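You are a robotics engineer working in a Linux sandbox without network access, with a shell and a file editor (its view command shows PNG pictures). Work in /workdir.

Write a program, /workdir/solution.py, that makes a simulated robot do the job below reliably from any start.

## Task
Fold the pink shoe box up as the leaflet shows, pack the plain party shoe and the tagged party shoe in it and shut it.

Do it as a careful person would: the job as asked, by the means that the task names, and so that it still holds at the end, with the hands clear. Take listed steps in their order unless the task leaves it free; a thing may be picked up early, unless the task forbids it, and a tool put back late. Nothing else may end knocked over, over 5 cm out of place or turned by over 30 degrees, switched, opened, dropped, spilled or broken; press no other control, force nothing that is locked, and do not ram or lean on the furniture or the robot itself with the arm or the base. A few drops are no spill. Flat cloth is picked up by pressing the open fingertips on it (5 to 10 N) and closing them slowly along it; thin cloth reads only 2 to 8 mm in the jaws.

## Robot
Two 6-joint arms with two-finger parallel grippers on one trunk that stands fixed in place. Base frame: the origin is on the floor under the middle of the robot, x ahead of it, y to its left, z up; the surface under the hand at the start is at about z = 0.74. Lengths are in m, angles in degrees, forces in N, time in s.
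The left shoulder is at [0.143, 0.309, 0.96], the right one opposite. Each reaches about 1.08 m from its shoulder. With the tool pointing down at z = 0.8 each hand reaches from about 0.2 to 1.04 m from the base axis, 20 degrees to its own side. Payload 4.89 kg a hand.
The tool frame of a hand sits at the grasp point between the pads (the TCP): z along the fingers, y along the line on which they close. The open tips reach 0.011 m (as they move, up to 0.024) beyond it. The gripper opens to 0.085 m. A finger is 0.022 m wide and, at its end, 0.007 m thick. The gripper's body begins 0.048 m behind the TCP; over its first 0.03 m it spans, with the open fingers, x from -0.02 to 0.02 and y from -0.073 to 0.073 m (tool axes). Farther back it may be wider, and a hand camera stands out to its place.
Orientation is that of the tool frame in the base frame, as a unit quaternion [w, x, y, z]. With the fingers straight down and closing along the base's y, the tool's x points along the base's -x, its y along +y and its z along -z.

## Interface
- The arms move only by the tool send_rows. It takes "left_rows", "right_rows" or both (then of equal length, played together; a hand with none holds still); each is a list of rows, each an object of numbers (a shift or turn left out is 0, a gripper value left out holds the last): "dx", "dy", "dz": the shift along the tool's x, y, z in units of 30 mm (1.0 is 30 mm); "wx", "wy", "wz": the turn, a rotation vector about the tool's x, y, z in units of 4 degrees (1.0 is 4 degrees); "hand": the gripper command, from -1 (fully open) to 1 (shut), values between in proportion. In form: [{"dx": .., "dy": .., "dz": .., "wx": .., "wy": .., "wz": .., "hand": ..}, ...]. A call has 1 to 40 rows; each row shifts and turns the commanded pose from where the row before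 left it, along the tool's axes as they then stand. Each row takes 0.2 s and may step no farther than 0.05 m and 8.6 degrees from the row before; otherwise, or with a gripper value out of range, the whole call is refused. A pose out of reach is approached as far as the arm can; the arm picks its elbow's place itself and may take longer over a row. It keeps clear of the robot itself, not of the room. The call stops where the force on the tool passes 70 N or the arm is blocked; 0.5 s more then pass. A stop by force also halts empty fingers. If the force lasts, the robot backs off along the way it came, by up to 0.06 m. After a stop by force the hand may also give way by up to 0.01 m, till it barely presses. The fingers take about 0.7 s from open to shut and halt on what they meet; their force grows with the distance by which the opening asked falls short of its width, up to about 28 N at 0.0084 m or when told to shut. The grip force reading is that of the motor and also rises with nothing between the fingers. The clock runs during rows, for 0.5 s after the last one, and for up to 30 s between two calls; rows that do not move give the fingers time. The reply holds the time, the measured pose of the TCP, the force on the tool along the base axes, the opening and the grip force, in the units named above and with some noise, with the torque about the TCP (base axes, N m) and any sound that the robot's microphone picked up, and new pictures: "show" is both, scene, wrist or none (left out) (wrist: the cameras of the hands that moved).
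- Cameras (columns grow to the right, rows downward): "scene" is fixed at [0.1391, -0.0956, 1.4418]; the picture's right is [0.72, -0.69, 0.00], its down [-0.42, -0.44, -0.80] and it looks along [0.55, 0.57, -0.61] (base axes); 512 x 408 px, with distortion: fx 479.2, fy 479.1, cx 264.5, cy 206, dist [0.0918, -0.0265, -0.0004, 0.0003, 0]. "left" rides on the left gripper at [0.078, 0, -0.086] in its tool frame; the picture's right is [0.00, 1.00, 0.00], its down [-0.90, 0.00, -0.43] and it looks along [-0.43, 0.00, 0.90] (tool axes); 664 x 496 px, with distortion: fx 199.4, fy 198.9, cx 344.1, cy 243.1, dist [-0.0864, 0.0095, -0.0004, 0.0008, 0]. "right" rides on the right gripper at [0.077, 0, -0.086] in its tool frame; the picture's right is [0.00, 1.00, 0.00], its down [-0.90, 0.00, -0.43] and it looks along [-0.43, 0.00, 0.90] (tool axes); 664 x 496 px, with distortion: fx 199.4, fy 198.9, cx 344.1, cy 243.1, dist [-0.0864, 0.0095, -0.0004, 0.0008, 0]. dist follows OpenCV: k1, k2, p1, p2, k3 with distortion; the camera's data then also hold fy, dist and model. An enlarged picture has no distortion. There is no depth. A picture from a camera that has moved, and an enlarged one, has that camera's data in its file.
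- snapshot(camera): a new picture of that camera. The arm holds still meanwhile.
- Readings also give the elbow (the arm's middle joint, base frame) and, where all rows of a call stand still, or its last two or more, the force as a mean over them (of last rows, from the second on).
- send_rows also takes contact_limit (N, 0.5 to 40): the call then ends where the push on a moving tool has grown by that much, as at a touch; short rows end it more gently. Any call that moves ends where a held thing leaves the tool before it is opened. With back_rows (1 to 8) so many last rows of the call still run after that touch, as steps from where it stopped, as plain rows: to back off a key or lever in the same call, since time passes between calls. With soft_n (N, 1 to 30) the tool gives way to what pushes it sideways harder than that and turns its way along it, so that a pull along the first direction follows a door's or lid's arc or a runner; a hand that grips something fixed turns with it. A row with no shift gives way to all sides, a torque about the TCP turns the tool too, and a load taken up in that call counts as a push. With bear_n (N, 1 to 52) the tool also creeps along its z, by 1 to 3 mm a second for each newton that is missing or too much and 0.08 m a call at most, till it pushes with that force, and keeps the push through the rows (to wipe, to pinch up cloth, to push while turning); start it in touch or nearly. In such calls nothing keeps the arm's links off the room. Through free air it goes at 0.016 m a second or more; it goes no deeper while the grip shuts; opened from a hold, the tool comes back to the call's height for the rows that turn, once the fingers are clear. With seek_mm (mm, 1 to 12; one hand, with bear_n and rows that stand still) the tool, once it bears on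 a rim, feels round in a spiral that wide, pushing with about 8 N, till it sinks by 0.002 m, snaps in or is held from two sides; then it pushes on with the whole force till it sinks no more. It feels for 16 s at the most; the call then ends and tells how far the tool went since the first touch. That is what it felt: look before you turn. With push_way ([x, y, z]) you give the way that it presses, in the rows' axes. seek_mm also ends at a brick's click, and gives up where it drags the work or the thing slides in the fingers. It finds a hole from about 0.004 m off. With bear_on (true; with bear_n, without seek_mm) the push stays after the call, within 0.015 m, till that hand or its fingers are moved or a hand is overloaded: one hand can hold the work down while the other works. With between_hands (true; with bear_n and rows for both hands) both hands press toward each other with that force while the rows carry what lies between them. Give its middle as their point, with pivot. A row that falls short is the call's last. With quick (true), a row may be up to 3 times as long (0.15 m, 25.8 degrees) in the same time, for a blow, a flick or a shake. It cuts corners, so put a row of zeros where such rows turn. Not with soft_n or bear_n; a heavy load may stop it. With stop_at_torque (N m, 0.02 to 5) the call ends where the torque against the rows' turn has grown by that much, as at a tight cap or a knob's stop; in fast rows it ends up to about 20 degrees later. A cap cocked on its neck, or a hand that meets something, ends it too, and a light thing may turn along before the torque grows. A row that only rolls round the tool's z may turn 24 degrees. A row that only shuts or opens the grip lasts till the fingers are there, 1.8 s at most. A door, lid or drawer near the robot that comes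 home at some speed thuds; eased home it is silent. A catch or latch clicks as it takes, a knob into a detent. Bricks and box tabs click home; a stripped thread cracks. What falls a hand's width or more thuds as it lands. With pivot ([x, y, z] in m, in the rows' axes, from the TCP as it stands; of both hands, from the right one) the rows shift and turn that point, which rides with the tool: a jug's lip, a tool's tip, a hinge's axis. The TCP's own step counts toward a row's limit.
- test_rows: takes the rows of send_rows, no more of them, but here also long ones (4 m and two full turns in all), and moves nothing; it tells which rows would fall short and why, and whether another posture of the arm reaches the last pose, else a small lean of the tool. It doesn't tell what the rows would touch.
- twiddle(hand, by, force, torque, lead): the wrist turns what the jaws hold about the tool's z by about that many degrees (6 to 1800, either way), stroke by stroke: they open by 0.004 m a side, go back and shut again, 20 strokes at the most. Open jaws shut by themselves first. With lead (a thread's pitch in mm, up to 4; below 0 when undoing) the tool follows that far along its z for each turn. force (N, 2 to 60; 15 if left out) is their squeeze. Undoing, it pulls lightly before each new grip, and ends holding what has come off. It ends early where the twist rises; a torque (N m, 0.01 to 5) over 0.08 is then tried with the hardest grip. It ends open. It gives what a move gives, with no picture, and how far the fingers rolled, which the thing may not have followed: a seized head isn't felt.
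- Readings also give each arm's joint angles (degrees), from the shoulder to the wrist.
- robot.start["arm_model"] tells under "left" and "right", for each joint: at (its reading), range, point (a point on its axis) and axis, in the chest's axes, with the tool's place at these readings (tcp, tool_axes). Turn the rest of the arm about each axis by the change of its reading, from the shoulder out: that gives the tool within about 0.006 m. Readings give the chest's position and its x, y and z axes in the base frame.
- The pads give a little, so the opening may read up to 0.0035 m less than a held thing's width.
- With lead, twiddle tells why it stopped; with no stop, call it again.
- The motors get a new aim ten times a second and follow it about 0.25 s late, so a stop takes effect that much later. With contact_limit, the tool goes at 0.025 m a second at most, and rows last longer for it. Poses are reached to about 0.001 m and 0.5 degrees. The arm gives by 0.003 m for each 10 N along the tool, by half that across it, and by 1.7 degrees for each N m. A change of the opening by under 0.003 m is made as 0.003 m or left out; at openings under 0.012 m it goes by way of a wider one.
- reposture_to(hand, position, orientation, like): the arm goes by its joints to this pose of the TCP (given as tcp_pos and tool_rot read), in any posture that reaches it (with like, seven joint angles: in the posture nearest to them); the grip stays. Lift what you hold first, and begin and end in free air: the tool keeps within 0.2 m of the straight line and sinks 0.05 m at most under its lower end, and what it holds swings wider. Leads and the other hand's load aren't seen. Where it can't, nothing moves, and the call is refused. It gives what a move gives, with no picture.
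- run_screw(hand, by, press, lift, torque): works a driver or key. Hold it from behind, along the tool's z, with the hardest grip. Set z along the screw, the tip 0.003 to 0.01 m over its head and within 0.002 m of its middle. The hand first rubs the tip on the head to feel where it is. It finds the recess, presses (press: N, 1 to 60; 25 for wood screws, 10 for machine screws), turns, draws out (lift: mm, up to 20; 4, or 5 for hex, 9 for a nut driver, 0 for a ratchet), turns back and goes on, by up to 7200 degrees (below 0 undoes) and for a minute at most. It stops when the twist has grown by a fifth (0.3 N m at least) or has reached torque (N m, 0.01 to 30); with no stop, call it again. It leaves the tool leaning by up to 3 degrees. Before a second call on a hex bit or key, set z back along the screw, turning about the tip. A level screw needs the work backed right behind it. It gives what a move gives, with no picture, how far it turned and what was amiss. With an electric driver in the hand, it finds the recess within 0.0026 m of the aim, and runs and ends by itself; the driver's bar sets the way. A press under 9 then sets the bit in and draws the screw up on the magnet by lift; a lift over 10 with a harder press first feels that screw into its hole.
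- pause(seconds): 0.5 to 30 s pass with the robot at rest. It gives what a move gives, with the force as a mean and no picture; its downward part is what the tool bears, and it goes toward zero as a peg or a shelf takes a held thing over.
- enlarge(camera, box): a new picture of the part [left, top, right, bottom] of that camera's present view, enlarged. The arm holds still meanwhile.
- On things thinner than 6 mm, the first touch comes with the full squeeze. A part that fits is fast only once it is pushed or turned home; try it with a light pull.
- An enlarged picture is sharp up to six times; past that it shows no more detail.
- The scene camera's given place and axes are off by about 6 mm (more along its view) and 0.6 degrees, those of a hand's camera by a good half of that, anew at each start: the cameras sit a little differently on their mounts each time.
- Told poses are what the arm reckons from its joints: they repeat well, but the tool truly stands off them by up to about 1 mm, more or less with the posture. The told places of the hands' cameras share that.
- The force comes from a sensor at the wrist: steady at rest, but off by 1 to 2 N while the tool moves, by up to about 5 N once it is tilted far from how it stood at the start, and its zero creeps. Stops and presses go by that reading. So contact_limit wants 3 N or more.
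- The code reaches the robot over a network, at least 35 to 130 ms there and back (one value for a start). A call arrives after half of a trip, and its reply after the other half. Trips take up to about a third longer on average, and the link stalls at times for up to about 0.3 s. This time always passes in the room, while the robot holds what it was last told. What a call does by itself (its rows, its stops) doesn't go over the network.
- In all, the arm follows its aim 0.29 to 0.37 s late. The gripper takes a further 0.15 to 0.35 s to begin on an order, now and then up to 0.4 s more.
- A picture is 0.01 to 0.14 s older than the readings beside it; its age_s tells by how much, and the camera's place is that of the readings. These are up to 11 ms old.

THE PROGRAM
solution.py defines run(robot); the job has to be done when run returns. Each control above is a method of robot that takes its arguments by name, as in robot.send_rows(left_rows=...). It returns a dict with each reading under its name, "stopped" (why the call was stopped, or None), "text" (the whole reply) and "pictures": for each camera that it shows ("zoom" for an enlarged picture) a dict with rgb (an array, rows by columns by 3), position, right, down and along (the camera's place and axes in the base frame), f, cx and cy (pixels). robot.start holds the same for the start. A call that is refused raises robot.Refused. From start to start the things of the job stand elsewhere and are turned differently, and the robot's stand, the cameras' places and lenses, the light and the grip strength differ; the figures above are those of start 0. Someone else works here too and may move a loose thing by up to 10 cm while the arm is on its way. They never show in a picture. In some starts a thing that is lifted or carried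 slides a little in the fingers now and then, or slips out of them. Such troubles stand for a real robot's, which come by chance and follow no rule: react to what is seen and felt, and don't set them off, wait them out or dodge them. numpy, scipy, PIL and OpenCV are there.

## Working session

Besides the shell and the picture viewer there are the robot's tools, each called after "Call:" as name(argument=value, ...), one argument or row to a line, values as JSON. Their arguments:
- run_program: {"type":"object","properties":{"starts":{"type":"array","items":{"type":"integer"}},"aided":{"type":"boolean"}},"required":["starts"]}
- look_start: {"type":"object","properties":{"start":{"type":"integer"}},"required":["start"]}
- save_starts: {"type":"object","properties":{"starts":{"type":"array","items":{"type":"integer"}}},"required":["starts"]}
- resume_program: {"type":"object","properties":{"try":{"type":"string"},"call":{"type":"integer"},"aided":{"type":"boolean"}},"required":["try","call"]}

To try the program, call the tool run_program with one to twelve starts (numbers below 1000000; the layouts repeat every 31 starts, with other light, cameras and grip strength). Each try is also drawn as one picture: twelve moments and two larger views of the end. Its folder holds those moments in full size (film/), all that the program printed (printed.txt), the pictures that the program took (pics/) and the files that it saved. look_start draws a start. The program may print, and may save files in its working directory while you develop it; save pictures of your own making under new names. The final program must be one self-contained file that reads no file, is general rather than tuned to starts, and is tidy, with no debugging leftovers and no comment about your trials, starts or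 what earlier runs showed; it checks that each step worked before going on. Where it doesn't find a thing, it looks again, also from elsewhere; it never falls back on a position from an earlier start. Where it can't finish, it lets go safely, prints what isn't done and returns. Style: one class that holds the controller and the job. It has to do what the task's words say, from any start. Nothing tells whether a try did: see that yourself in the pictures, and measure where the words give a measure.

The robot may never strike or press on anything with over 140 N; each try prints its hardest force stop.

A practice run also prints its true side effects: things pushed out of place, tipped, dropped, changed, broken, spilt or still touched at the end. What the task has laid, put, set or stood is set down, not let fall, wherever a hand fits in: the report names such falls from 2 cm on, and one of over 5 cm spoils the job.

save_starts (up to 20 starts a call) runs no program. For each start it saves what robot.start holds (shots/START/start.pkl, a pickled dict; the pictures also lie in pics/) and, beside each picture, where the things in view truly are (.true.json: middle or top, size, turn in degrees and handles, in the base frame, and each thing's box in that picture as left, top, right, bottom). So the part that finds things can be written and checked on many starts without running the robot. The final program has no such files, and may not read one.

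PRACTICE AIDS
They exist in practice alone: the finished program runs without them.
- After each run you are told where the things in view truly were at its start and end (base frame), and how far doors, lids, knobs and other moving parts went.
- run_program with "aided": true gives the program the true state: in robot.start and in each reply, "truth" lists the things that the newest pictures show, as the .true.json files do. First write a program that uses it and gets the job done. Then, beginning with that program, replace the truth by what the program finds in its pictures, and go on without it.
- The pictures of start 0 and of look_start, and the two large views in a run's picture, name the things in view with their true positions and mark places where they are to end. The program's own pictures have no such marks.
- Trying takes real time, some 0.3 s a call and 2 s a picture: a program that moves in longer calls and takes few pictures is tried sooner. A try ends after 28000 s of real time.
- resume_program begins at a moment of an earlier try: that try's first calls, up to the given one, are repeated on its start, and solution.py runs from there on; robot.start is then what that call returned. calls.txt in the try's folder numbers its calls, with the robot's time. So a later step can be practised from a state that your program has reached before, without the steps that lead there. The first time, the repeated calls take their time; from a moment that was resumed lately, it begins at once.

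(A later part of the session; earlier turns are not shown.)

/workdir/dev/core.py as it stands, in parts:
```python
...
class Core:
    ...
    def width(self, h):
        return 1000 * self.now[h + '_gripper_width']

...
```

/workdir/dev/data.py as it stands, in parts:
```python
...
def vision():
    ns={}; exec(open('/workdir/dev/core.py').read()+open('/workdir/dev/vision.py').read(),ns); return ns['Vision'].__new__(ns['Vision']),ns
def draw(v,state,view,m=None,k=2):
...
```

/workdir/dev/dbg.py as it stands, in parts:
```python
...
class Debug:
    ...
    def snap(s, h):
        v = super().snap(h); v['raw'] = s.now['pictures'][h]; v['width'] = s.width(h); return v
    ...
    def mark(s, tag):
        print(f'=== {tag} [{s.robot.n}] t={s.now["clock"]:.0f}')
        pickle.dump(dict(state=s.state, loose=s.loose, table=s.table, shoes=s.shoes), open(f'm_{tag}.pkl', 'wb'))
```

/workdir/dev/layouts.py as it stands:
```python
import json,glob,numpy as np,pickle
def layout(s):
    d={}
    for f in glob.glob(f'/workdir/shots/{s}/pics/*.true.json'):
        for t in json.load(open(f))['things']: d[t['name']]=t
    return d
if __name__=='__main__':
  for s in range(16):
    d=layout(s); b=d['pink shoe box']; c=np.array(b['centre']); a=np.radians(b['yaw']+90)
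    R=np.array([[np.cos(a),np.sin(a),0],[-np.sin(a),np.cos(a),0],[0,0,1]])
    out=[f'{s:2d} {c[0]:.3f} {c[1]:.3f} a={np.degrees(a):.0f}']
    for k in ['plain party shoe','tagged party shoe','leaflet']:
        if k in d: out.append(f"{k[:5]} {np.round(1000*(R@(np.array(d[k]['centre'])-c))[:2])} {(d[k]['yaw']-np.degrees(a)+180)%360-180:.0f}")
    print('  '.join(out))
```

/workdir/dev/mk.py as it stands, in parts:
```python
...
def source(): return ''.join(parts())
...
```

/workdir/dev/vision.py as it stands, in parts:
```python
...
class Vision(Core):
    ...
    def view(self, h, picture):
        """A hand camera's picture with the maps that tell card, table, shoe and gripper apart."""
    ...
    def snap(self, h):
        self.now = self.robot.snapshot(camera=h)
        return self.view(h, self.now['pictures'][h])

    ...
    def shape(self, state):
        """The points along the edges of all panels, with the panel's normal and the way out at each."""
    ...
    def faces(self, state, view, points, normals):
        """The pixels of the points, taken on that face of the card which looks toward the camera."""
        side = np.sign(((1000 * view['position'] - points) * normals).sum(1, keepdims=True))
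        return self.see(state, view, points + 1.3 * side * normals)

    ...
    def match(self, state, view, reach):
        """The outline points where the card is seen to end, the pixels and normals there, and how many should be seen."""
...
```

```bash
cd /workdir; cat dev/dbg.py dev/mk.py; cat dev/mock.py
```

```text
#END
import pickle
np.set_printoptions(precision=1, suppress=True, linewidth=220)
SHORT = {'front wall': 'front', 'back wall': 'back', 'lid': 'lid', 'tuck flap': 'tuck'}
for _h in HANDS:
    SHORT.update({f'{_h} {a}': f'{_h} {b}' for a, b in (('front ear',) * 2, ('back ear',) * 2, ('lid wing', 'wing'), ('outer wall', 'outer'), ('wall top', 'top'), ('inner wall', 'inner'))})
def abbr(n): return ''.join(w[0] for w in n.split()).upper()
class Spy:
    def __init__(s, robot): s.r = robot; s.start = robot.start; s.n = 0; s.Refused = robot.Refused; s.truth = {}; s.take(robot.start)
    def take(s, rep):
        t = rep.get('truth') or []
        for x in (t['things'] if isinstance(t, dict) else t): s.truth[x['name']] = dict(x, n=s.n)
    def __getattr__(s, k):
        f = getattr(s.r, k)
        def g(**kw):
            out = f(**kw); s.n += 1; s.take(out); return out
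        return g
class Debug:
    verbose = False; angs = False
    def fresh(s): return {k: t for k, t in s.robot.truth.items() if t['n'] >= s.robot.n - 1}
    def true_state(s):
        out = {}
        for k, t in s.fresh().items():
            if k == 'pink shoe box': out.update(x=1000 * t['centre'][0], y=1000 * t['centre'][1], angle=t['yaw'] + 90)
            elif k[14:] in SHORT and 'now' in t: out[SHORT[k[14:]]] = t['now']
        return out
    def snap(s, h):
        v = super().snap(h); v['raw'] = s.now['pictures'][h]; v['width'] = s.width(h); return v
    def keep(s, views, **kw):
        raw = [(v['hand'], v.get('width', 85), dict(v['raw'], rgb=cv2.imencode('.png', v['raw']['rgb'])[1])) for v in views]
        pickle.dump(dict(views=raw, prior=s.state, loose=s.loose, busy=s.busy, table=s.table, shoes=s.shoes, truth=s.true_state(), things=s.fresh(), **kw), open(f"{'s' if 'place' in kw else 'b'}_{s.robot.n:03d}.pkl", 'wb'))
    def note(s, views, scans, state, counts):
        t = s.true_state(); out = f'[{s.robot.n}] look {counts[:, 0].sum()}/{counts[:, 1].sum()} min{(counts[:, 0] / (counts[:, 1] + 1)).min():.2f}'
        out += f" d{s.axes.T[:2, :2] @ vec(state['x'] - s.state['x'], state['y'] - s.state['y'])}"
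        if 'x' in t: out += f" ERR{s.axes.T[:2, :2] @ vec(state['x'] - t['x'], state['y'] - t['y'])} {state['angle'] - t['angle']:.1f}"
        out += ''.join(f" {abbr(k)}={state[k]:.0f}" + (f'({t[k]:.0f})' if k in t else '') for k in sorted(s.loose | set(scans)) if k in scans or abs(state[k] - t.get(k, state[k])) > 8)
        print(' '.join(out.split())); s.keep(views, scans=scans, state=state)
    def note_shoe(s, views, score, place):
        out = f'[{s.robot.n}] shoe {score:.2f} {s.local(place)[0]} {s.local(place)[1]:.0f}'
        for k, t in s.fresh().items():
            e = turn(Z, t['yaw']).T @ (place[:3] + 20 * Z - 1000 * vec(*t['centre'])) if 'party shoe' in k else None
            if e is not None and np.abs(e).max() < 100: out += f" ERR{k[:5]}{e} {wrap(place[3] - t['yaw']):.0f} t{t['tilt']}"
        print(' '.join(out.split())); s.keep(views, place=place)
    def move(s, paths, *a, tag='', **kw):
        n = s.clicks; ok = super().move(paths, *a, **kw)
        if s.clicks > n: tag += ' CLICK'
        if tag or (not ok and 'contact_limit' not in kw) or s.verbose: s.say(tag, paths)
        return ok
    def say(s, tag, hs=HANDS):
        out = f"[{s.robot.n}] {tag}"
        for h in hs:
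            if s.tip(h)[2] > 260: continue
            e = s.axes.T @ (s.measured(h)[0] - s.aim[h][0])
            out += f" |{h[0]} {s.tip(h).round()} F{s.force(h).round()} w{s.width(h):.1f}" + (f" err{e.round()}" if np.abs(e).max() > 2.5 else '')
        if s.now['stopped']: out += ' STOP ' + str(s.now['stopped'])[8:90]
        for l in s.now['text'].split('\n'):
            if 'sound' in l or 'heard' in l or 'short' in l or 'reach' in l: out += ' ## ' + l[:150]
        print(' '.join(out.replace('. ', ' ').replace('.]', ']').split()))
    def ang(s, tag=''):
        if not s.angs: return
        s.robot.snapshot(camera='scene'); t = s.true_state(); out = ''
        if 'x' in t: out = f"box{s.axes.T[:2, :2] @ vec(t['x'] - s.state['x'], t['y'] - s.state['y'])} {t['angle'] - s.state['angle']:.0f}"
        print('   T', tag, out, ' '.join(f'{abbr(k)}={v:.0f}' for k, v in sorted(t.items()) if k not in PLACE and abs(v - s.state[k]) > 2.5))
    def mark(s, tag):
        print(f'=== {tag} [{s.robot.n}] t={s.now["clock"]:.0f}')
        pickle.dump(dict(state=s.state, loose=s.loose, table=s.table, shoes=s.shoes), open(f'm_{tag}.pkl', 'wb'))
"""mk.py [RUN MARK] <<body : builds a dev solution.py"""
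import sys,pickle,re
def parts():
    top=cls=''
    for f in ('core','vision','steps'):
        a,b=open(f'/workdir/dev/{f}.py').read().split('#CLASS\n'); top+=a.replace('#TOP\n',''); cls+=b+'\n\n'
    return top,cls
def source(): return ''.join(parts())
if __name__=='__main__':
    import numpy as np
    s=source()+open('/workdir/dev/dbg.py').read()+'class J(Debug, Steps): pass\ndef run(robot):\n    d = J(Spy(robot))\n'
    if len(sys.argv)>2:
        s+=f"    d.__dict__.update(pickle.loads({open(f'/workdir/runs/{sys.argv[1]}/m_{sys.argv[2]}.pkl','rb').read()!r}))\n"
    body=sys.stdin.read() or "for step in 'calibrate walls right_side left_side shoes_in shut'.split():\n    getattr(d, step)(); d.mark(step)\n"
    s+='    try:\n'+''.join('        '+l+'\n' for l in body.splitlines())+'    except RuntimeError as e:\n        print("FAILED", e); d.mark("failed")\n'
    open('/workdir/solution.py','w').write(s); compile(s,'s','exec')
"kinematic stand-in for the robot: reach, arm-arm, room clearances per step"
import sys,inspect; sys.path.insert(0,'/workdir/dev')
from model import *
from layouts import layout
def load(extra=''):
    ns={}; exec(open('/workdir/dev/core.py').read()+open('/workdir/dev/steps.py').read()+extra,ns); ns['print']=lambda *a,**k:None
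    class M(ns['Steps']):
        def peek(s,*a,**k): pass
        ang=peek
        def say(s,tag,hs=None):
            if tag=='fetched':
                h=hs[0]; r=s.robot; R=s.axes@s.shoe_axes; c=r.p[h]+r.R[h][:,2]*finger_reach(46)+8*R[:,0]+2*Z
                r.load[h]=(boxpts(c,vec(84,30,20),R,8)-r.p[h])@r.R[h]
    return M,ns
class Mock:
    class Refused(Exception): pass
    def __init__(s,n,centre=None):
        s.start=pickle.load(open(f'/workdir/shots/{n}/start.pkl','rb')); s.arm={h:Arm(h,s.start) for h in HANDS}
        s.p={h:1000*vec(*s.start[h+'_tcp_pos']) for h in HANDS}; s.R={h:quat2(s.start[h+'_tool_rot']) for h in HANDS}; s.g={h:85. for h in HANDS}
        b=layout(n)['pink shoe box']; s.c=vec(*b['centre'][:2],.74)*1000; s.a=b['yaw']+90; s.log={}; s.tag=''; s.panels=None; s.ignore=(); s.ctl=None; s.hits={}; s.t=0
        s.T=turn(Z,-45 if n else 0); s.on=True; s.load={}
    def note(s,k,v,big=False):
        d=s.log.setdefault(s.tag,{}); d[k]=v if k not in d else (max if big else min)(d[k],v)
    def reply(s,stopped=None):
        r={'stopped':stopped,'text':'','clock':s.t}
        for h in HANDS:
            x,y,z,w=Rotation.from_matrix(s.R[h]).as_quat(); r.update({h+'_tcp_pos':s.p[h]/1000,h+'_tool_rot':[w,x,y,z],h+'_gripper_width':s.g[h]/1000,h+'_force':[0,0,0],h+'_joint angles':np.insert(s.arm[h].q,2,0)})
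        return r
    def pause(s,seconds): s.t+=seconds; return s.reply()
    def send_rows(s,left_rows=None,right_rows=None,**o):
        rows={h:r for h,r in (('left',left_rows),('right',right_rows)) if r}
        for i in range(len(next(iter(rows.values())))):
            s.t+=.2
            for h,r in rows.items():
                g=lambda *k:vec(*[r[i].get(x,0) for x in k])
                s.p[h]=s.p[h]+s.R[h]@g('dx','dy','dz')*30; s.R[h]=s.R[h]@Rotation.from_rotvec(g('wx','wy','wz')*4,degrees=True).as_matrix()
                if 'hand' in r[i]: s.g[h]=(1-r[i]['hand'])*42.5
                s.note('err'+h[0],s.arm[h].ik(s.p[h],s.R[h]),True); q=s.arm[h].q
                s.note('j6',175-abs(q[5])); s.note('j5',min(q[4]%180,180-q[4]%180)); s.note('elb',min(q[2],164-q[2]))
                if s.panels is not None:
                    c=s.ctl; R=c.axes.T@s.R[h]; tip=c.axes.T@(s.p[h]-c.origin)+R[:,2]*finger_reach(s.g[h])
                    found=clear(tip,R,46 if h in s.load else s.g[h],s.panels,limit=10)
                    if s.g[h]>50: s.load.pop(h,None)
                    if h in s.load:
                        P=(s.load[h]@s.R[h].T+s.p[h]-c.origin)@c.axes
                        for n,p in panels(s.panels).items():
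                            x=dist(P,p).min()
                            if x<16: found['shoe:'+n]=x
                    for k,v in found.items():
                        if not any(k.endswith(x) for x in s.ignore):
                            d=s.hits.setdefault(s.tag,{}); k=h[0]+' '+k
                            if v<d.get(k,(99,))[0]: d[k]=(v,tip)
            C={h:s.arm[h].capsules() for h in HANDS}; s.note('arms',capdist(*C.values()))
            for h in rows:
                for a,b,r in C[h]:
                    for t in (0,.5,1):
                        x=s.T.T@(a+t*(b-a)-s.c); s.note('wallv',x[1]+r,True)
                        if x[2]-r<265 and abs(x[1])<260: s.note('leafu',x[0]+r-.36*max(0,x[2]-r),True)
                s.note('low',min(min(a[2],b[2])-r for a,b,r in C[h][:6])-740)
        s.t+=.5
        return s.reply()
    def report(s):
        for t,d in s.log.items(): print(f'{t:12s}',' '.join(f'{k}={v:.0f}' for k,v in sorted(d.items())))
        for t,d in s.hits.items(): print('  ',t,'; '.join(f'{k}={v:.0f}@{p.round()}' for k,(v,p) in sorted(d.items(),key=lambda kv:kv[1][0])).replace('. ',' ').replace('  ',' '))
def worst(logs):
    out={}
    for n,log in logs.items():
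        for t,d in log.items():
            for k,v in d.items():
                big=k[:3] in('err','wal','lea'); o=out.setdefault(t,{})
                if k not in o or (v>o[k][0])==big: o[k]=(v,n)
    for t,d in out.items(): print(f'{t:12s}',' '.join(f'{k}={v:.0f}({n})' for k,(v,n) in sorted(d.items())))
```

```bash
cd /workdir; python3 dev/mk.py <<'EOF'
d.angs = True
for step in 'calibrate walls right_side left_side shoes_in shut'.split():
    getattr(d, step)(); d.mark(step)
EOF
```

```text
(no output)
```

Call:
run_program(
  starts=[10],
  aided=true,
)

```text
start 10: the program crashed; ended at 4 s after 2 calls; force stops 0; side effects: none; picture: runs/049_start10/film.png
truly, at the start (base frame, m): pink shoe box middle [0.659, -0.012, 0.741], turned -126.0 degrees; plain party shoe middle [0.974, 0.12, 0.76], turned -64.0 degrees; pink shoe box inside top [0.663, -0.014, 0.743], turned -126.0 degrees; tagged party shoe middle [0.6, -0.288, 0.76], turned -12.0 degrees; pink shoe box left front ear middle [0.657, 0.157, 0.741], turned to -0.0 degrees (shut 90.0, open 0.0); pink shoe box right back ear middle [0.661, -0.18, 0.741], turned to 0.0 degrees (shut 90.0, open 0.0); pink shoe box right lid wing middle [0.753, -0.227, 0.741], turned to 0.0 degrees (shut 90.0, open 0.0); pink shoe box left inner wall middle [0.781, 0.159, 0.741], turned to 0.0 degrees (shut 90.0, open 0.0); pink shoe box left wall top middle [0.761, 0.131, 0.741], turned to 0.0 degrees (shut 90.0, open 0.0); pink shoe box right inner wall middle [0.538, -0.182, 0.741], turned to 0.0 degrees (shut 90.0, open 0.0); pink shoe box right wall top middle [0.558, -0.154, 0.741], turned to 0.0 degrees (shut 90.0, open 0.0); pink shoe box left outer wall middle [0.741, 0.102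, 0.741], turned to 0.0 degrees (shut 90.0, open 0.0); pink shoe box right outer wall middle [0.578, -0.126, 0.741], turned to 0.0 degrees (shut 90.0, open 0.0); pink shoe box front wall middle [0.578, 0.047, 0.741], turned to 0.0 degrees (shut 90.0, open 0.0); pink shoe box back wall middle [0.741, -0.07, 0.741], turned to -0.0 degrees (shut 90.0, open 0.0); pink shoe box lid middle [0.822, -0.128, 0.741], turned to -0.0 degrees (shut 90.0, open 0.0)
truly, at the end (base frame, m): pink shoe box middle [0.659, -0.012, 0.741], turned -126.0 degrees; plain party shoe middle [0.974, 0.12, 0.76], turned -64.0 degrees; pink shoe box inside top [0.663, -0.014, 0.743], turned -126.0 degrees; tagged party shoe middle [0.6, -0.288, 0.76], turned -12.0 degrees; pink shoe box right wall top middle [0.558, -0.154, 0.741], turned to 0.0 degrees (shut 90.0, open 0.0); pink shoe box right outer wall middle [0.578, -0.126, 0.741], turned to 0.0 degrees (shut 90.0, open 0.0); pink shoe box left wall top middle [0.761, 0.131, 0.741], turned to 0.0 degrees (shut 90.0, open 0.0); pink shoe box right inner wall middle [0.538, -0.182, 0.741], turned to 0.0 degrees (shut 90.0, open 0.0); pink shoe box left outer wall middle [0.741, 0.102, 0.741], turned to 0.0 degrees (shut 90.0, open 0.0); pink shoe box left inner wall middle [0.781, 0.159, 0.741], turned to 0.0 degrees (shut 90.0, open 0.0); pink shoe box left front ear middle [0.657, 0.157, 0.741], turned to -0.0 degrees (shut 90.0, open 0.0); pink shoe box right back ear middle [0.661, -0.18, 0.741], turned to 0.0 degrees (shut 90.0, open 0.0); pink shoe box right front ear middle [0.499, -0.065, 0.741], turned to -0.0 degrees (shut 90.0, open 0.0); pink shoe box left back ear middle [0.819, 0.041, 0.741], turned to 0.0 degrees (shut 90.0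, open 0.0); pink shoe box front wall middle [0.578, 0.047, 0.741], turned to 0.0 degrees (shut 90.0, open 0.0); pink shoe box back wall middle [0.741, -0.07, 0.741], turned to -0.0 degrees (shut 90.0, open 0.0)
truly, parts that move: pink shoe box left front ear turns from 90 (shut) to 0 (open) degrees: -0 at the start, -0 to -0 on the way, -0 at the end; pink shoe box right back ear turns from 90 (shut) to 0 (open) degrees: 0 at the start, 0 to 0 on the way, 0 at the end; pink shoe box right lid wing turns from 90 (shut) to 0 (open) degrees: 0 at the start, 0 to 0 on the way, 0 at the end; pink shoe box left inner wall turns from 90 (shut) to 0 (open) degrees: 0 at the start, 0 to 0 on the way, 0 at the end; pink shoe box left wall top turns from 90 (shut) to 0 (open) degrees: 0 at the start, 0 to 0 on the way, 0 at the end; pink shoe box right inner wall turns from 90 (shut) to 0 (open) degrees: 0 at the start, 0 to 0 on the way, 0 at the end; pink shoe box right wall top turns from 90 (shut) to 0 (open) degrees: 0 at the start, 0 to 0 on the way, 0 at the end; pink shoe box left outer wall turns from 90 (shut) to 0 (open) degrees: 0 at the start, 0 to 0 on the way, 0 at the end
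Traceback (most recent call last):
  File "solution.py", line 1066, in run
    getattr(d, step)(); d.mark(step)
    ~~~~~~~~~~~~~~~~^^
  File "solution.py", line 488, in calibrate
    views = [self.snap(h) for h in HANDS]
             ~~~~~~~~~^^^
  File "solution.py", line 1021, in snap
    v = super().snap(h); v['raw'] = s.now['pictures'][h]; v['width'] = s.width(h); return v
  File "solution.py", line 300, in snap
    return self.view(h, self.now['pictures'][h])
           ~~~~~~~~~^^^^^^^^^^^^^^^^^^^^^^^^^^^^
  File "solution.py", line 287, in view
    clear, spread = np.pad(np.ones_like(light)[3:-3, 3:-3], 3), 1.6 * self.width(h)
                                                                      ~~~~~~~~~~^^^
  File "solution.py", line 173, in width
    return 1000 * self.now[h + '_gripper_width']
                  ~~~~~~~~^^^^^^^^^^^^^^^^^^^^^^
KeyError: 'left_gripper_width'
```

```bash
cd /workdir; python3 - <<'EOF'
import re
p='dev/vision.py'; s=open(p).read()
s=s.replace("""        self.now = self.robot.snapshot(camera=h)
        return self.view(h, self.now['pictures'][h])""","""        return self.view(h, self.robot.snapshot(camera=h)['pictures'][h])""")
open(p,'w').write(s)
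p='dev/dbg.py'; s=open(p).read()
s=s.replace("""    def snap(s, h):
        v = super().snap(h); v['raw'] = s.now['pictures'][h]; v['width'] = s.width(h); return v""","""    def view(s, h, picture):
        v = super().view(h, picture); v['raw'] = picture; v['width'] = s.width(h); return v""")
open(p,'w').write(s)
EOF
python3 dev/mk.py <<'EOF'
d.angs = True
for step in 'calibrate walls right_side left_side shoes_in shut'.split():
    getattr(d, step)(); d.mark(step)
EOF
```

```text
(no output)
```

Call:
run_program(
  starts=[10],
  aided=true,
)

```text
start 10: the program ran to its end; ended at 250 s after 107 calls; force stops 0; side effects: shoebox is still touched; picture: runs/050_start10/film.png
truly, at the start (base frame, m): pink shoe box middle [0.659, -0.012, 0.741], turned -126.0 degrees; plain party shoe middle [0.974, 0.12, 0.76], turned -64.0 degrees; pink shoe box inside top [0.663, -0.014, 0.743], turned -126.0 degrees; tagged party shoe middle [0.6, -0.288, 0.76], turned -12.0 degrees; pink shoe box left front ear middle [0.657, 0.157, 0.741], turned to -0.0 degrees (shut 90.0, open 0.0); pink shoe box right back ear middle [0.661, -0.18, 0.741], turned to 0.0 degrees (shut 90.0, open 0.0); pink shoe box right lid wing middle [0.753, -0.227, 0.741], turned to 0.0 degrees (shut 90.0, open 0.0); pink shoe box left inner wall middle [0.781, 0.159, 0.741], turned to 0.0 degrees (shut 90.0, open 0.0); pink shoe box left wall top middle [0.761, 0.131, 0.741], turned to 0.0 degrees (shut 90.0, open 0.0); pink shoe box right inner wall middle [0.538, -0.182, 0.741], turned to 0.0 degrees (shut 90.0, open 0.0); pink shoe box right wall top middle [0.558, -0.154, 0.741], turned to 0.0 degrees (shut 90.0, open 0.0); pink shoe box left outer wall middle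 [0.741, 0.102, 0.741], turned to 0.0 degrees (shut 90.0, open 0.0); pink shoe box right outer wall middle [0.578, -0.126, 0.741], turned to 0.0 degrees (shut 90.0, open 0.0); pink shoe box front wall middle [0.578, 0.047, 0.741], turned to 0.0 degrees (shut 90.0, open 0.0); pink shoe box back wall middle [0.741, -0.07, 0.741], turned to -0.0 degrees (shut 90.0, open 0.0); pink shoe box lid middle [0.822, -0.128, 0.741], turned to -0.0 degrees (shut 90.0, open 0.0)
truly, at the end (base frame, m): pink shoe box middle [0.637, 0.006, 0.741], turned -137.0 degrees; plain party shoe middle [0.974, 0.12, 0.76], turned -64.0 degrees; pink shoe box inside top [0.639, 0.004, 0.743], turned -137.0 degrees; tagged party shoe middle [0.6, -0.288, 0.76], turned -12.0 degrees; pink shoe box front wall middle [0.59, 0.057, 0.773], turned to 89.7 degrees (shut 90.0, open 0.0); pink shoe box back wall middle [0.686, -0.047, 0.773], turned to 83.6 degrees (shut 90.0, open 0.0); pink shoe box left outer wall middle [0.739, 0.102, 0.742], turned to 0.6 degrees (shut 90.0, open 0.0); pink shoe box left front ear middle [0.678, 0.158, 0.772], turned to -26.4 degrees (shut 90.0, open 0.0); pink shoe box left back ear middle [0.794, 0.028, 0.769], turned to -36.5 degrees (shut 90.0, open 0.0); pink shoe box left wall top middle [0.765, 0.125, 0.742], turned to -0.7 degrees (shut 90.0, open 0.0); pink shoe box lid middle [0.694, -0.055, 0.871], turned to -0.5 degrees (shut 90.0, open 0.0); pink shoe box right back ear middle [0.59, -0.093, 0.775], turned to 95.3 degrees (shut 90.0, open 0.0); pink shoe box left lid wing middle [0.783, 0.027, 0.873], turned to 0.1 degrees (shut 90.0, open 0.0); pink shoe box left inner wall middle [0.79, 0.149, 0.742], turned to 0.6 degrees (shut 90.0, open 0.0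); pink shoe box right lid wing middle [0.606, -0.138, 0.873], turned to -0.9 degrees (shut 90.0, open 0.0); pink shoe box right outer wall middle [0.534, -0.089, 0.741], turned to 0.0 degrees (shut 90.0, open 0.0)
truly, parts that move: pink shoe box left front ear turns from 90 (shut) to 0 (open) degrees: -0 at the start, -50.6 to -0 on the way, -26.4 at the end; pink shoe box right back ear turns from 90 (shut) to 0 (open) degrees: 0 at the start, -67.1 to 160.3 on the way, 95.3 at the end; pink shoe box right lid wing turns from 90 (shut) to 0 (open) degrees: 0 at the start, -1 to 6.5 on the way, -0.9 at the end; pink shoe box left inner wall turns from 90 (shut) to 0 (open) degrees: 0 at the start, 0 to 1.5 on the way, 0.6 at the end; pink shoe box left wall top turns from 90 (shut) to 0 (open) degrees: 0 at the start, -0.7 to 1.8 on the way, -0.7 at the end; pink shoe box right inner wall turns from 90 (shut) to 0 (open) degrees: 0 at the start, 0 to 0 on the way, 0 at the end; pink shoe box right wall top turns from 90 (shut) to 0 (open) degrees: 0 at the start, 0 to 1.2 on the way, 1.2 at the end; pink shoe box left outer wall turns from 90 (shut) to 0 (open) degrees: 0 at the start, 0 to 4.1 on the way, 0.6 at the end
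[17] look 2245/2308 min0.96 d[-0. 0.2] ERR[0.8 0.8] 0.2
[17] shoe 1.51 [179.3 291.6 0. ] -35 ERRplain[1.2 1.7 0. ] -6 t0
[17] shoe 1.62 [ 111.3 -261.3 0. ] 28 ERRtagge[-2.3 -1.4 0. ] 4 t0
=== calibrate [17] t=33
[20] look 361/384 min0.93 d[-0.5 -0.6] ERR[0.3 0.1] 0.3
lifted 16.820534775756645 [-17.3   3.4  12.4] centre -0.77397182797597 low -0.5165417208730787
   T lifted box[2.2 0.2] 1 F=47
[36] front bent |l [-24 30 25] F[-9 1 7] w0.0 err[-1 -0 4] |r [ 54 -39 3] F[ 1 -4 40] w0.0 err[3 1 0]
[41] look 786/852 min0.89 d[ 3.1 -0.2] ERR[0.2 0.4] 0.1 F=90(91) RFE=-1(-27)
arrange (630, 10, -45) [662.4 -13.8 -35.9] -26.4 -> [635.4   1.2 -44.9] -0.1
[44] look 640/769 min0.79 d[ 0.2 -0.3] ERR[0.5 0.1] 0.1 RFE=1(-27)
[52] look 772/859 min0.87 d[-1.2 -0.4] ERR[0.4 0.1] -0.1 RFE=1(-27)
arrange (630, 10, -45) [634.3   1.8 -45.1] -0.1 -> [634.3   1.8 -45.1] -0.1
[55] look 548/783 min0.62 d[0.3 0. ] ERR[0.7 0.1] -0.2 RFE=2(-27)
[79] back bent |l [-10 205 7] F[-6 -5 35] w0.0 |r [ 21 -29 24] F[ 3 -1 13] w0.0 err[2 1 7]
   T back bent box[0.3 2.1] 0 B=159 LBE=-67 L=-7 RBE=-67
[85] look 769/875 min0.87 d[0.2 2.2] ERR[-0.1 0.2] -0.1 B=96 RFE=0(-27)
=== walls [85] t=205
arrange (640, 0, -46) [636.    3.2 -45.1] -0.0 -> [639.    0.2 -45.8] -0.0
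[88] look 512/604 min0.84 d[0.4 0.7] ERR[0.3 0.9] -0.1 RFE=0(-27)
[94] ear |l [-3 43 5] F[-8 2 38] w0.0 err[ 0 3 -0] |r [ 41 -66 24] F[-0 -1 0] w0.0
[98] look 194/514 min0.29 d[0. 0.] ERR[ 2. -3.3] 1.9 LFE=-18(-26) RBE=80(95)
[101] look 196/500 min0.33 d[0. 0.] ERR[ 2. -3.3] 1.9 LFE=-18(-26) RBE=76(95) RFE=-8(-27)
[104] look 168/456 min0.11 d[0. 0.] ERR[ 1.3 -2.6] 1.9 LBE=-45(-36) RBE=68(95) RFE=-6(-27)
[107] look 159/504 min0.28 d[0. 0.] ERR[ 1.3 -2.6] 1.9 RBE=68(95)
FAILED the box cannot be made out
=== failed [107] t=250
```

```bash
cd /workdir; cat dev/data.py; cat dev/v3.py; cat dev/model.py | head -120; ls runs/050_start10
```

```text
import sys,pickle,glob; sys.path.insert(0,'/workdir/dev')
from model import *
from layouts import layout
def start(s): return pickle.load(open(f'/workdir/shots/{s}/start.pkl','rb'))
def truepose(s):
    b=layout(s)['pink shoe box']; return vec(b['centre'][0]*1000,b['centre'][1]*1000,b['yaw']+90)
def grid(ims,cols,W=498):
    ims=[cv2.resize(i,(W,int(W*i.shape[0]/i.shape[1])),interpolation=cv2.INTER_AREA) for i in ims]; H=max(i.shape[0] for i in ims)
    ims=[np.pad(i,((0,H-i.shape[0]),(0,0),(0,0))) for i in ims]; ims+=[ims[0]*0]*(-len(ims)%cols)
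    cv2.imwrite('/workdir/pics/w.png',np.vstack([np.hstack(ims[i:i+cols]) for i in range(0,len(ims),cols)]))
def vision():
    ns={}; exec(open('/workdir/dev/core.py').read()+open('/workdir/dev/vision.py').read(),ns); return ns['Vision'].__new__(ns['Vision']),ns
def draw(v,state,view,m=None,k=2):
    im=cv2.resize(np.ascontiguousarray(view['rgb'][:,:,::-1]),None,fx=k,fy=k,interpolation=cv2.INTER_CUBIC)
    px=v.faces(state,view,v.shape(state))
    for p in px: cv2.circle(im,tuple(np.int32(((p+.5)*k-.5)*4)),3,(255,255,0),-1,shift=2)
    if m is not None:
        for p in m[1]: cv2.circle(im,tuple(np.int32(((p+.5)*k-.5)*4)),5,(0,255,0),-1,shift=2)
    return im
from data import *
import time
v,ns=vision(); ims=[]; np.set_printoptions(precision=1)
for s in (5,13,15,4):
    o=pickle.load(open(f'/workdir/runs/048_start{s}/views.pkl','rb')); t=truepose(s); views=[]
    for i,x in enumerate(o):
        v.now={h+'_gripper_width':0 if i<6 else .08 for h in HANDS}; views.append(v.view(x['h'],x['pic']))
    spread={**dict(x=30,y=30,angle=10),**{(h,i):(2,2,5,.3,.3,.3)[i] for h in HANDS for i in range(6)}}
    v.state=v.refine(dict(zip(ns['PLACE'],t)),views[:6],spread); t0=time.time()
    v.survey(views[:6]); votes=v.dbg; T=v.table; print(s,{k:T[k] for k in ('angle','front','back','left','right')},time.time()-t0)
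    im=cv2.cvtColor(np.uint8(np.clip(128+60*votes,0,255)),cv2.COLOR_GRAY2BGR); im[T['room']<1]=(255,0,0)
    hull=np.array([[T[a],T[b],0] for a,b in(('front','left'),('back','left'),('back','right'),('front','right'))])@T['axes'].T
    cv2.polylines(im,[np.int32((hull[:,:2]+700)/5)],True,(0,0,255),1); ims.append(im[::-1].copy())
    for k,side in (('plain',1),('tagged',-1)):
        sh=layout(s)[k+' party shoe']; tr=vec(*1000*vec(*sh['centre'][:2]),740,sh['yaw'])
        spots=[v.origin+T['axes']@vec(x,y,0) for x in np.arange(T['front'],450,16) for y in np.arange(T['right'],T['left'],16) if side*y>0]
        for ids in ((0,1,2,3),(4,5),(6 if side>0 else 7,)):
            t0=time.time(); sc,p=v.find_shoe([views[i] for i in ids],spots); e=p-tr; e[3]=(e[3]+180)%360-180; e[:3]=turn(Z,tr[3]).T@e[:3]
            sc2,p2=v.find_shoe([views[i] for i in ids],[q for q in spots if np.linalg.norm(q-tr[:3])>110])
            print('  ',k,ids,f'{sc:.2f}',e[[0,1,3]],f'{time.time()-t0:.1f}s', 'true score',v.shoe_score([views[i] for i in ids],tr),f'other {sc2:.2f}')
grid(ims,4,440)
"offline clearance and reach model"
import sys,pickle,json,numpy as np,cv2
sys.path.insert(0,'/workdir/dev')
from core import *
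np.set_printoptions(precision=1, suppress=True, linewidth=220)
def boxpts(c,h,R=np.eye(3),d=5):
    ax=[np.linspace(-x,x,max(2,int(np.ceil(2*x/d))+1)) for x in h]
    P=np.stack(np.meshgrid(*ax,indexing='ij'),-1).reshape(-1,3)
    P=P[(np.abs(np.abs(P)-h)<1e-6).any(1)]
    return P@R.T+c
def bar(a,b,hx,r):
    a,b=vec(0,*a),vec(0,*b); R=frame(b-a,U); return boxpts((a+b)/2,vec(hx,r,np.linalg.norm(b-a)/2+r*.7),R)
def cyl(r,z0,z1):
    a=np.arange(0,360,12); return np.array([[r*cos(x),r*sin(x),z] for x in a for z in np.arange(z0,z1+1,8)])
def gripper(gap):
    "points in the tool frame (TCP origin), by part"
    t=finger_reach(gap); g=gap/2; parts={}
    jz=t-44; ang=np.degrees(np.arcsin((g-5.7)/57.5)); a=39.8-ang
    el=vec(30.6+31.5*cos(a)+3.76*sin(a),-83.8+31.5*sin(a)-3.76*cos(a))
    f=boxpts(vec(0,g+3,t-18.7),vec(11,3,18.7),d=3); f2=boxpts(vec(0,g+7,t-30),vec(8,5,10),d=3)
    link=np.vstack([bar((g+7,jz),(g+25.7,jz-7),13.5,6.5),bar((g+25.7,jz-7),el,13.5,7),bar(el,(30.6,-83.8),6,7),bar((12.7,-77.3),(g+7,jz),19.5,6)])
    m=vec(1,-1,1)
    parts['finger+']=np.vstack([f,f2]); parts['finger-']=np.vstack([f,f2])*m
    parts['link']=np.vstack([link,link*m])
    parts['body']=np.vstack([cyl(38,-142,-90),boxpts(vec(0,0,-78),vec(30,37,12),d=8)])
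    parts['cam']=np.vstack([boxpts(vec(85,0,-101),vec(15,15,13),turn(V,-25.5)),boxpts(vec(57,0,-113),vec(22,5,5),turn(V,-25))])
    parts['plug']=boxpts(vec(-49,0,-108),vec(13,18,22))
    parts['wrist']=cyl(42,-290,-145)
    return parts
SHAPES={'wall':[(0,-105),(63,-105),(63,105),(0,105)],'ear':[(0,2),(60,2),(64,6),(64,44),(40,57),(0,60.5)],
 'outer':[(0,-70.5),(63,-70.5),(63,70.5),(0,70.5)],'top':[(0,-67),(6.7,-67),(6.7,67),(0,67)],'inner':[(0,-67),(60,-63.5),(60,63.5),(0,67)],
 'lid':[(0,-97),(134.5,-97),(134.5,97),(0,97)],'wing':[(0,0),(15,4),(29,15),(42,33),(53,58),(53,108),(0,126)],
 'tuck':[(0,-92),(37,-92),(51,-86),(57,-72),(57,72),(51,86),(37,92),(0,92)],'base':[(-69,-108),(69,-108),(69,108),(-69,108)]}
def panels(a):
    "name -> (origin, outward direction, direction along the crease, polygon)"
    g=lambda k:a.get(k,0); out={'base':(1.3*Z,U,V,SHAPES['base'])}
    def fold(o,d,n,ang): return o,cos(ang)*d+sin(ang)*n,cos(ang)*n-sin(ang)*d
    for nm,e in(('F',-1),('B',1)):
        o,d,n=fold(vec(69*e,0,1.3),e*U,Z,g(nm+'W')); out[nm+'W']=(o,d,V,SHAPES['wall'])
        for sn,s in(('L',1),('R',-1)):
            o2,d2,_=fold(o+105*s*V,s*V,n,g(sn+nm+'E')); out[sn+nm+'E']=(o2,d2,d,SHAPES['ear'])
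    o,d,n=fold(o+63*d,d,n,g('L')); out['L']=(o,d,V,SHAPES['lid'])
    o2,d2,_=fold(o+134.5*d,d,n,g('T')); out['T']=(o2,d2,V,SHAPES['tuck'])
    for sn,s in(('L',1),('R',-1)):
        o2,d2,_=fold(o+97*s*V,s*V,n,g(sn+'LW')); out[sn+'LW']=(o2,d2,d,SHAPES['wing'])
        o2,d2,n2=fold(vec(0,108.3*s,1.3),s*V,Z,g(sn+'OW')); out[sn+'OW']=(o2,d2,U,SHAPES['outer'])
        o2,d2,n2=fold(o2+63.2*d2,d2,n2,g(sn+'WT')); out[sn+'WT']=(o2,d2,U,SHAPES['top'])
        o2,d2,n2=fold(o2+6.7*d2,d2,n2,g(sn+'IW')); out[sn+'IW']=(o2,d2,U,SHAPES['inner'])
    return out
def dist(P,panel):
    o,d,c,poly=panel; q=P-o; x=np.stack([q@d,q@c],1); h=np.abs(q@np.cross(d,c))-1.3
    poly=np.array(poly,float); e=np.roll(poly,-1,0)-poly
    rel=x[:,None]-poly; t=np.clip((rel*e).sum(-1)/(e*e).sum(-1),0,1); dd=np.linalg.norm(rel-t[...,None]*e,axis=-1).min(1)
    cr=e[:,0]*rel[...,1]-e[:,1]*rel[...,0]; dd[(cr>=0).all(1)|(cr<=0).all(1)]=0
    return np.hypot(dd,np.maximum(h,0))
_g={}
def clear(tip,R,gap,angles,limit=12):
    if round(gap) not in _g: _g[round(gap)]=gripper(gap)
    tcp=np.asarray(tip,float)-R[:,2]*finger_reach(gap); out={}
    pan=panels(angles)
    for k,P in _g[round(gap)].items():
        P=P@R.T+tcp
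        if P[:,2].min()<limit: out[k+':table']=P[:,2].min()
        for n,p in pan.items():
            d=dist(P,p).min()
            if d<limit: out[k+':'+n]=d
    return out
def sweep(items,limit=12):
    best={}
    for i,it in enumerate(items):
        for k,v in clear(*it,limit=limit).items():
            if k not in best or v<best[k][0]: best[k]=(v,i)
    return ' '.join(f'{k}={v:.0f}@{i}' for k,(v,i) in sorted(best.items(),key=lambda kv:kv[1]))
class Arm:
    def __init__(s,h,start=None):
        st=start or pickle.load(open('/workdir/shots/10/start.pkl','rb')); m=st['arm_model'][h]; i=[0,1,3,4,5,6]; c=1000*vec(*st['chest position'])
        s.at=np.array(m['at'])[i]; s.range=np.array(m['range'])[i]; s.pt=1000*np.array(m['point'])[i]+c; s.ax=np.array([unit(m['axis'][k]) for k in i])
        s.tcp=1000*np.array(m['tcp'])+c; s.R=quat2(st[h+'_tool_rot']); s.q=s.at.copy()
    def fk(s,q):
        R=np.eye(3); t=np.zeros(3); pts=[]; axs=[]
        Rs=Rotation.from_rotvec(s.ax*np.radians(q-s.at)[:,None]).as_matrix()
        for p,a,Q in zip(s.pt,s.ax,Rs):
            pts.append(R@p+t); axs.append(R@a); t=t+R@(p-Q@p); R=R@Q
        return R@s.tcp+t,R@s.R,np.array(pts),np.array(axs)
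    def ik(s,p,R,q=None):
        q=(s.q if q is None else q).copy()
        for it in range(40):
            p0,R0,pts,axs=s.fk(q); e=np.r_[p-p0,300*Rotation.from_matrix(R@R0.T).as_rotvec()]
            if np.abs(e).max()<.3: break
            J=np.vstack([np.cross(axs,p0-pts).T,300*axs.T]); dq=J.T@np.linalg.solve(J@J.T+100*np.eye(6),e)
            q=np.clip(q+np.degrees(dq)*min(1,.3/np.abs(dq).max()),*s.range.T)
        s.q=q; return np.abs(e).max()
    def capsules(s,q=None):
        p,R,pts,ax=s.fk(s.q if q is None else q); b,sh,el,w1,w2,fl=pts; a=ax[1]; side=np.sign((el-sh)@a)
        e0=el-a*((el-sh)@a); wc=fl-R[:,2]*100
        return [(sh,e0,58),(e0,el,62),(el,w1,45),(w1-a*side*-40,w2,48),(w2,wc,45),(wc-R[:,2]*40,fl+R[:,2]*60,45),(p-R[:,2]*70-R[:,1]*45,p-R[:,2]*70+R[:,1]*45,22),(p-R[:,2]*100,p-R[:,2]*100+R[:,0]*85,22),(p-R[:,2]*50,p+R[:,2]*15,14)]
def quat2(q): return Rotation.from_quat([q[1],q[2],q[3],q[0]]).as_matrix()
def capdist(A,B):
    t=np.linspace(0,1,12)[:,None]; best=1e9
    for a0,a1,ra in A:
        for b0,b1,rb in B:
            best=min(best,np.linalg.norm((a0+t*(a1-a0))[:,None]-(b0+t*(b1-b0))[None],axis=-1).min()-ra-rb)
    return best
if __name__=='__main__':
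    ims=[]
    for f,(gap,cam) in zip(('002','005','008'),((0,180),(0,110),(40,250))):
        c={k:np.array(v) for k,v in json.load(open(f'/workdir/runs/013_start10/pics/{f}_zoom.json')).items()}; im=cv2.imread(f'/workdir/runs/013_start10/pics/{f}_zoom.png')
        B=turn(Z,-36); R=B@tool(0,0,cam); tcp=vec(659,-12,860)-R[:,2]*finger_reach(gap); im=cv2.resize(im,None,fx=2,fy=2)
        for k,P in gripper(gap).items():
            if k=='wrist': continue
            m=cv2.convexHull((2*project(c,P@R.T+tcp)).astype(np.int32)); cv2.polylines(im,[m],True,(0,255,0),1)
        ims.append(im[200:850,250:950])
    cv2.imwrite('/workdir/pics/fit.png',np.hstack(ims))
b_017.pkl
b_020.pkl
b_041.pkl
b_044.pkl
b_052.pkl
b_055.pkl
b_085.pkl
b_088.pkl
b_098.pkl
b_101.pkl
b_104.pkl
b_107.pkl
calls.txt
film
film.png
m_calibrate.pkl
m_failed.pkl
m_walls.pkl
pics
printed.txt
s_017.pkl
solution.py
```

```bash
cd /workdir; cat > dev/data.py <<'EOF'
import sys,pickle,glob; sys.path.insert(0,'/workdir/dev')
import numpy as np, cv2
from mk import source
from layouts import layout
NS={}; exec(source(),NS); globals().update({k:v for k,v in NS.items() if not k.startswith('__')})
np.set_printoptions(precision=1, suppress=True, linewidth=220)
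def start(s): return pickle.load(open(f'/workdir/shots/{s}/start.pkl','rb'))
def grid(ims,cols,W=498):
    ims=[cv2.resize(i,(W,int(W*i.shape[0]/i.shape[1])),interpolation=cv2.INTER_AREA) for i in ims]; H=max(i.shape[0] for i in ims)
    ims=[np.pad(i,((0,H-i.shape[0]),(0,0),(0,0))) for i in ims]; ims+=[ims[0]*0]*(-len(ims)%cols)
    cv2.imwrite('/workdir/pics/w.png',np.vstack([np.hstack(ims[i:i+cols]) for i in range(0,len(ims),cols)]))
class Off(Steps):
    def __init__(s): pass
    def note(s,views,scans,state,counts): s.got=state; s.counts=counts
    def note_shoe(s,views,score,place): s.got=place; s.score=score
def load(path):
    if not path.startswith('/'): path='/workdir/runs/'+path
    o=pickle.load(open(path,'rb')); v=Off(); v.state=o['prior']; v.loose=o['loose']; v.busy=o['busy']; v.table=o['table']; v.shoes=o['shoes']; views=[]
    for h,w,p in o['views']:
        v.now={h+'_gripper_width':w/1000}; views.append(v.view(h,dict(p,rgb=cv2.imdecode(p['rgb'],1))))
    return v,views,o
def draw(v,state,view,k=2,crop=True,dots=True,reach=3):
    im=cv2.resize(np.ascontiguousarray(view['rgb'][:,:,::-1]),None,fx=k,fy=k,interpolation=cv2.INTER_CUBIC)
    P,N,_=v.shape(state); px=v.faces(state,view,P,N)
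    if dots:
        for p in px: cv2.circle(im,tuple(np.int32(((p+.5)*k-.5)*4)),3,(255,255,0),-1,shift=2)
        for p in v.match(state,view,reach)[1]: cv2.circle(im,tuple(np.int32(((p+.5)*k-.5)*4)),5,(0,255,0),-1,shift=2)
    if crop:
        lo=np.clip(px.min(0)-15,0,None); hi=np.minimum(px.max(0)+15,(664,400)); lo,hi=np.int32(lo*k),np.int32(hi*k); im=im[lo[1]:hi[1],lo[0]:hi[0]]
    return im
def abbr(n): return ''.join(w[0] for w in n.split()).upper()
EOF
cat > dev/show.py <<'EOF'
"show.py PKL... : raw and overlay"
from data import *
ims=[]; mode=[a for a in sys.argv[1:] if a in('raw','truth','got','prior')] or ['raw','got']
for f in [a for a in sys.argv[1:] if a.endswith('pkl')]:
    v,views,o=load(f)
    for m in mode:
        st={'raw':o.get('state',v.state),'got':o.get('state',v.state),'prior':v.state,'truth':{**o.get('state',v.state),**o['truth']}}[m]
        ims+=[draw(v,st,w,3,dots=m!='raw') for w in views[:2]]
grid(ims,2,700)
EOF
cd dev; python3 show.py 050_start10/b_098.pkl raw truth
```

```text
(no output)
```

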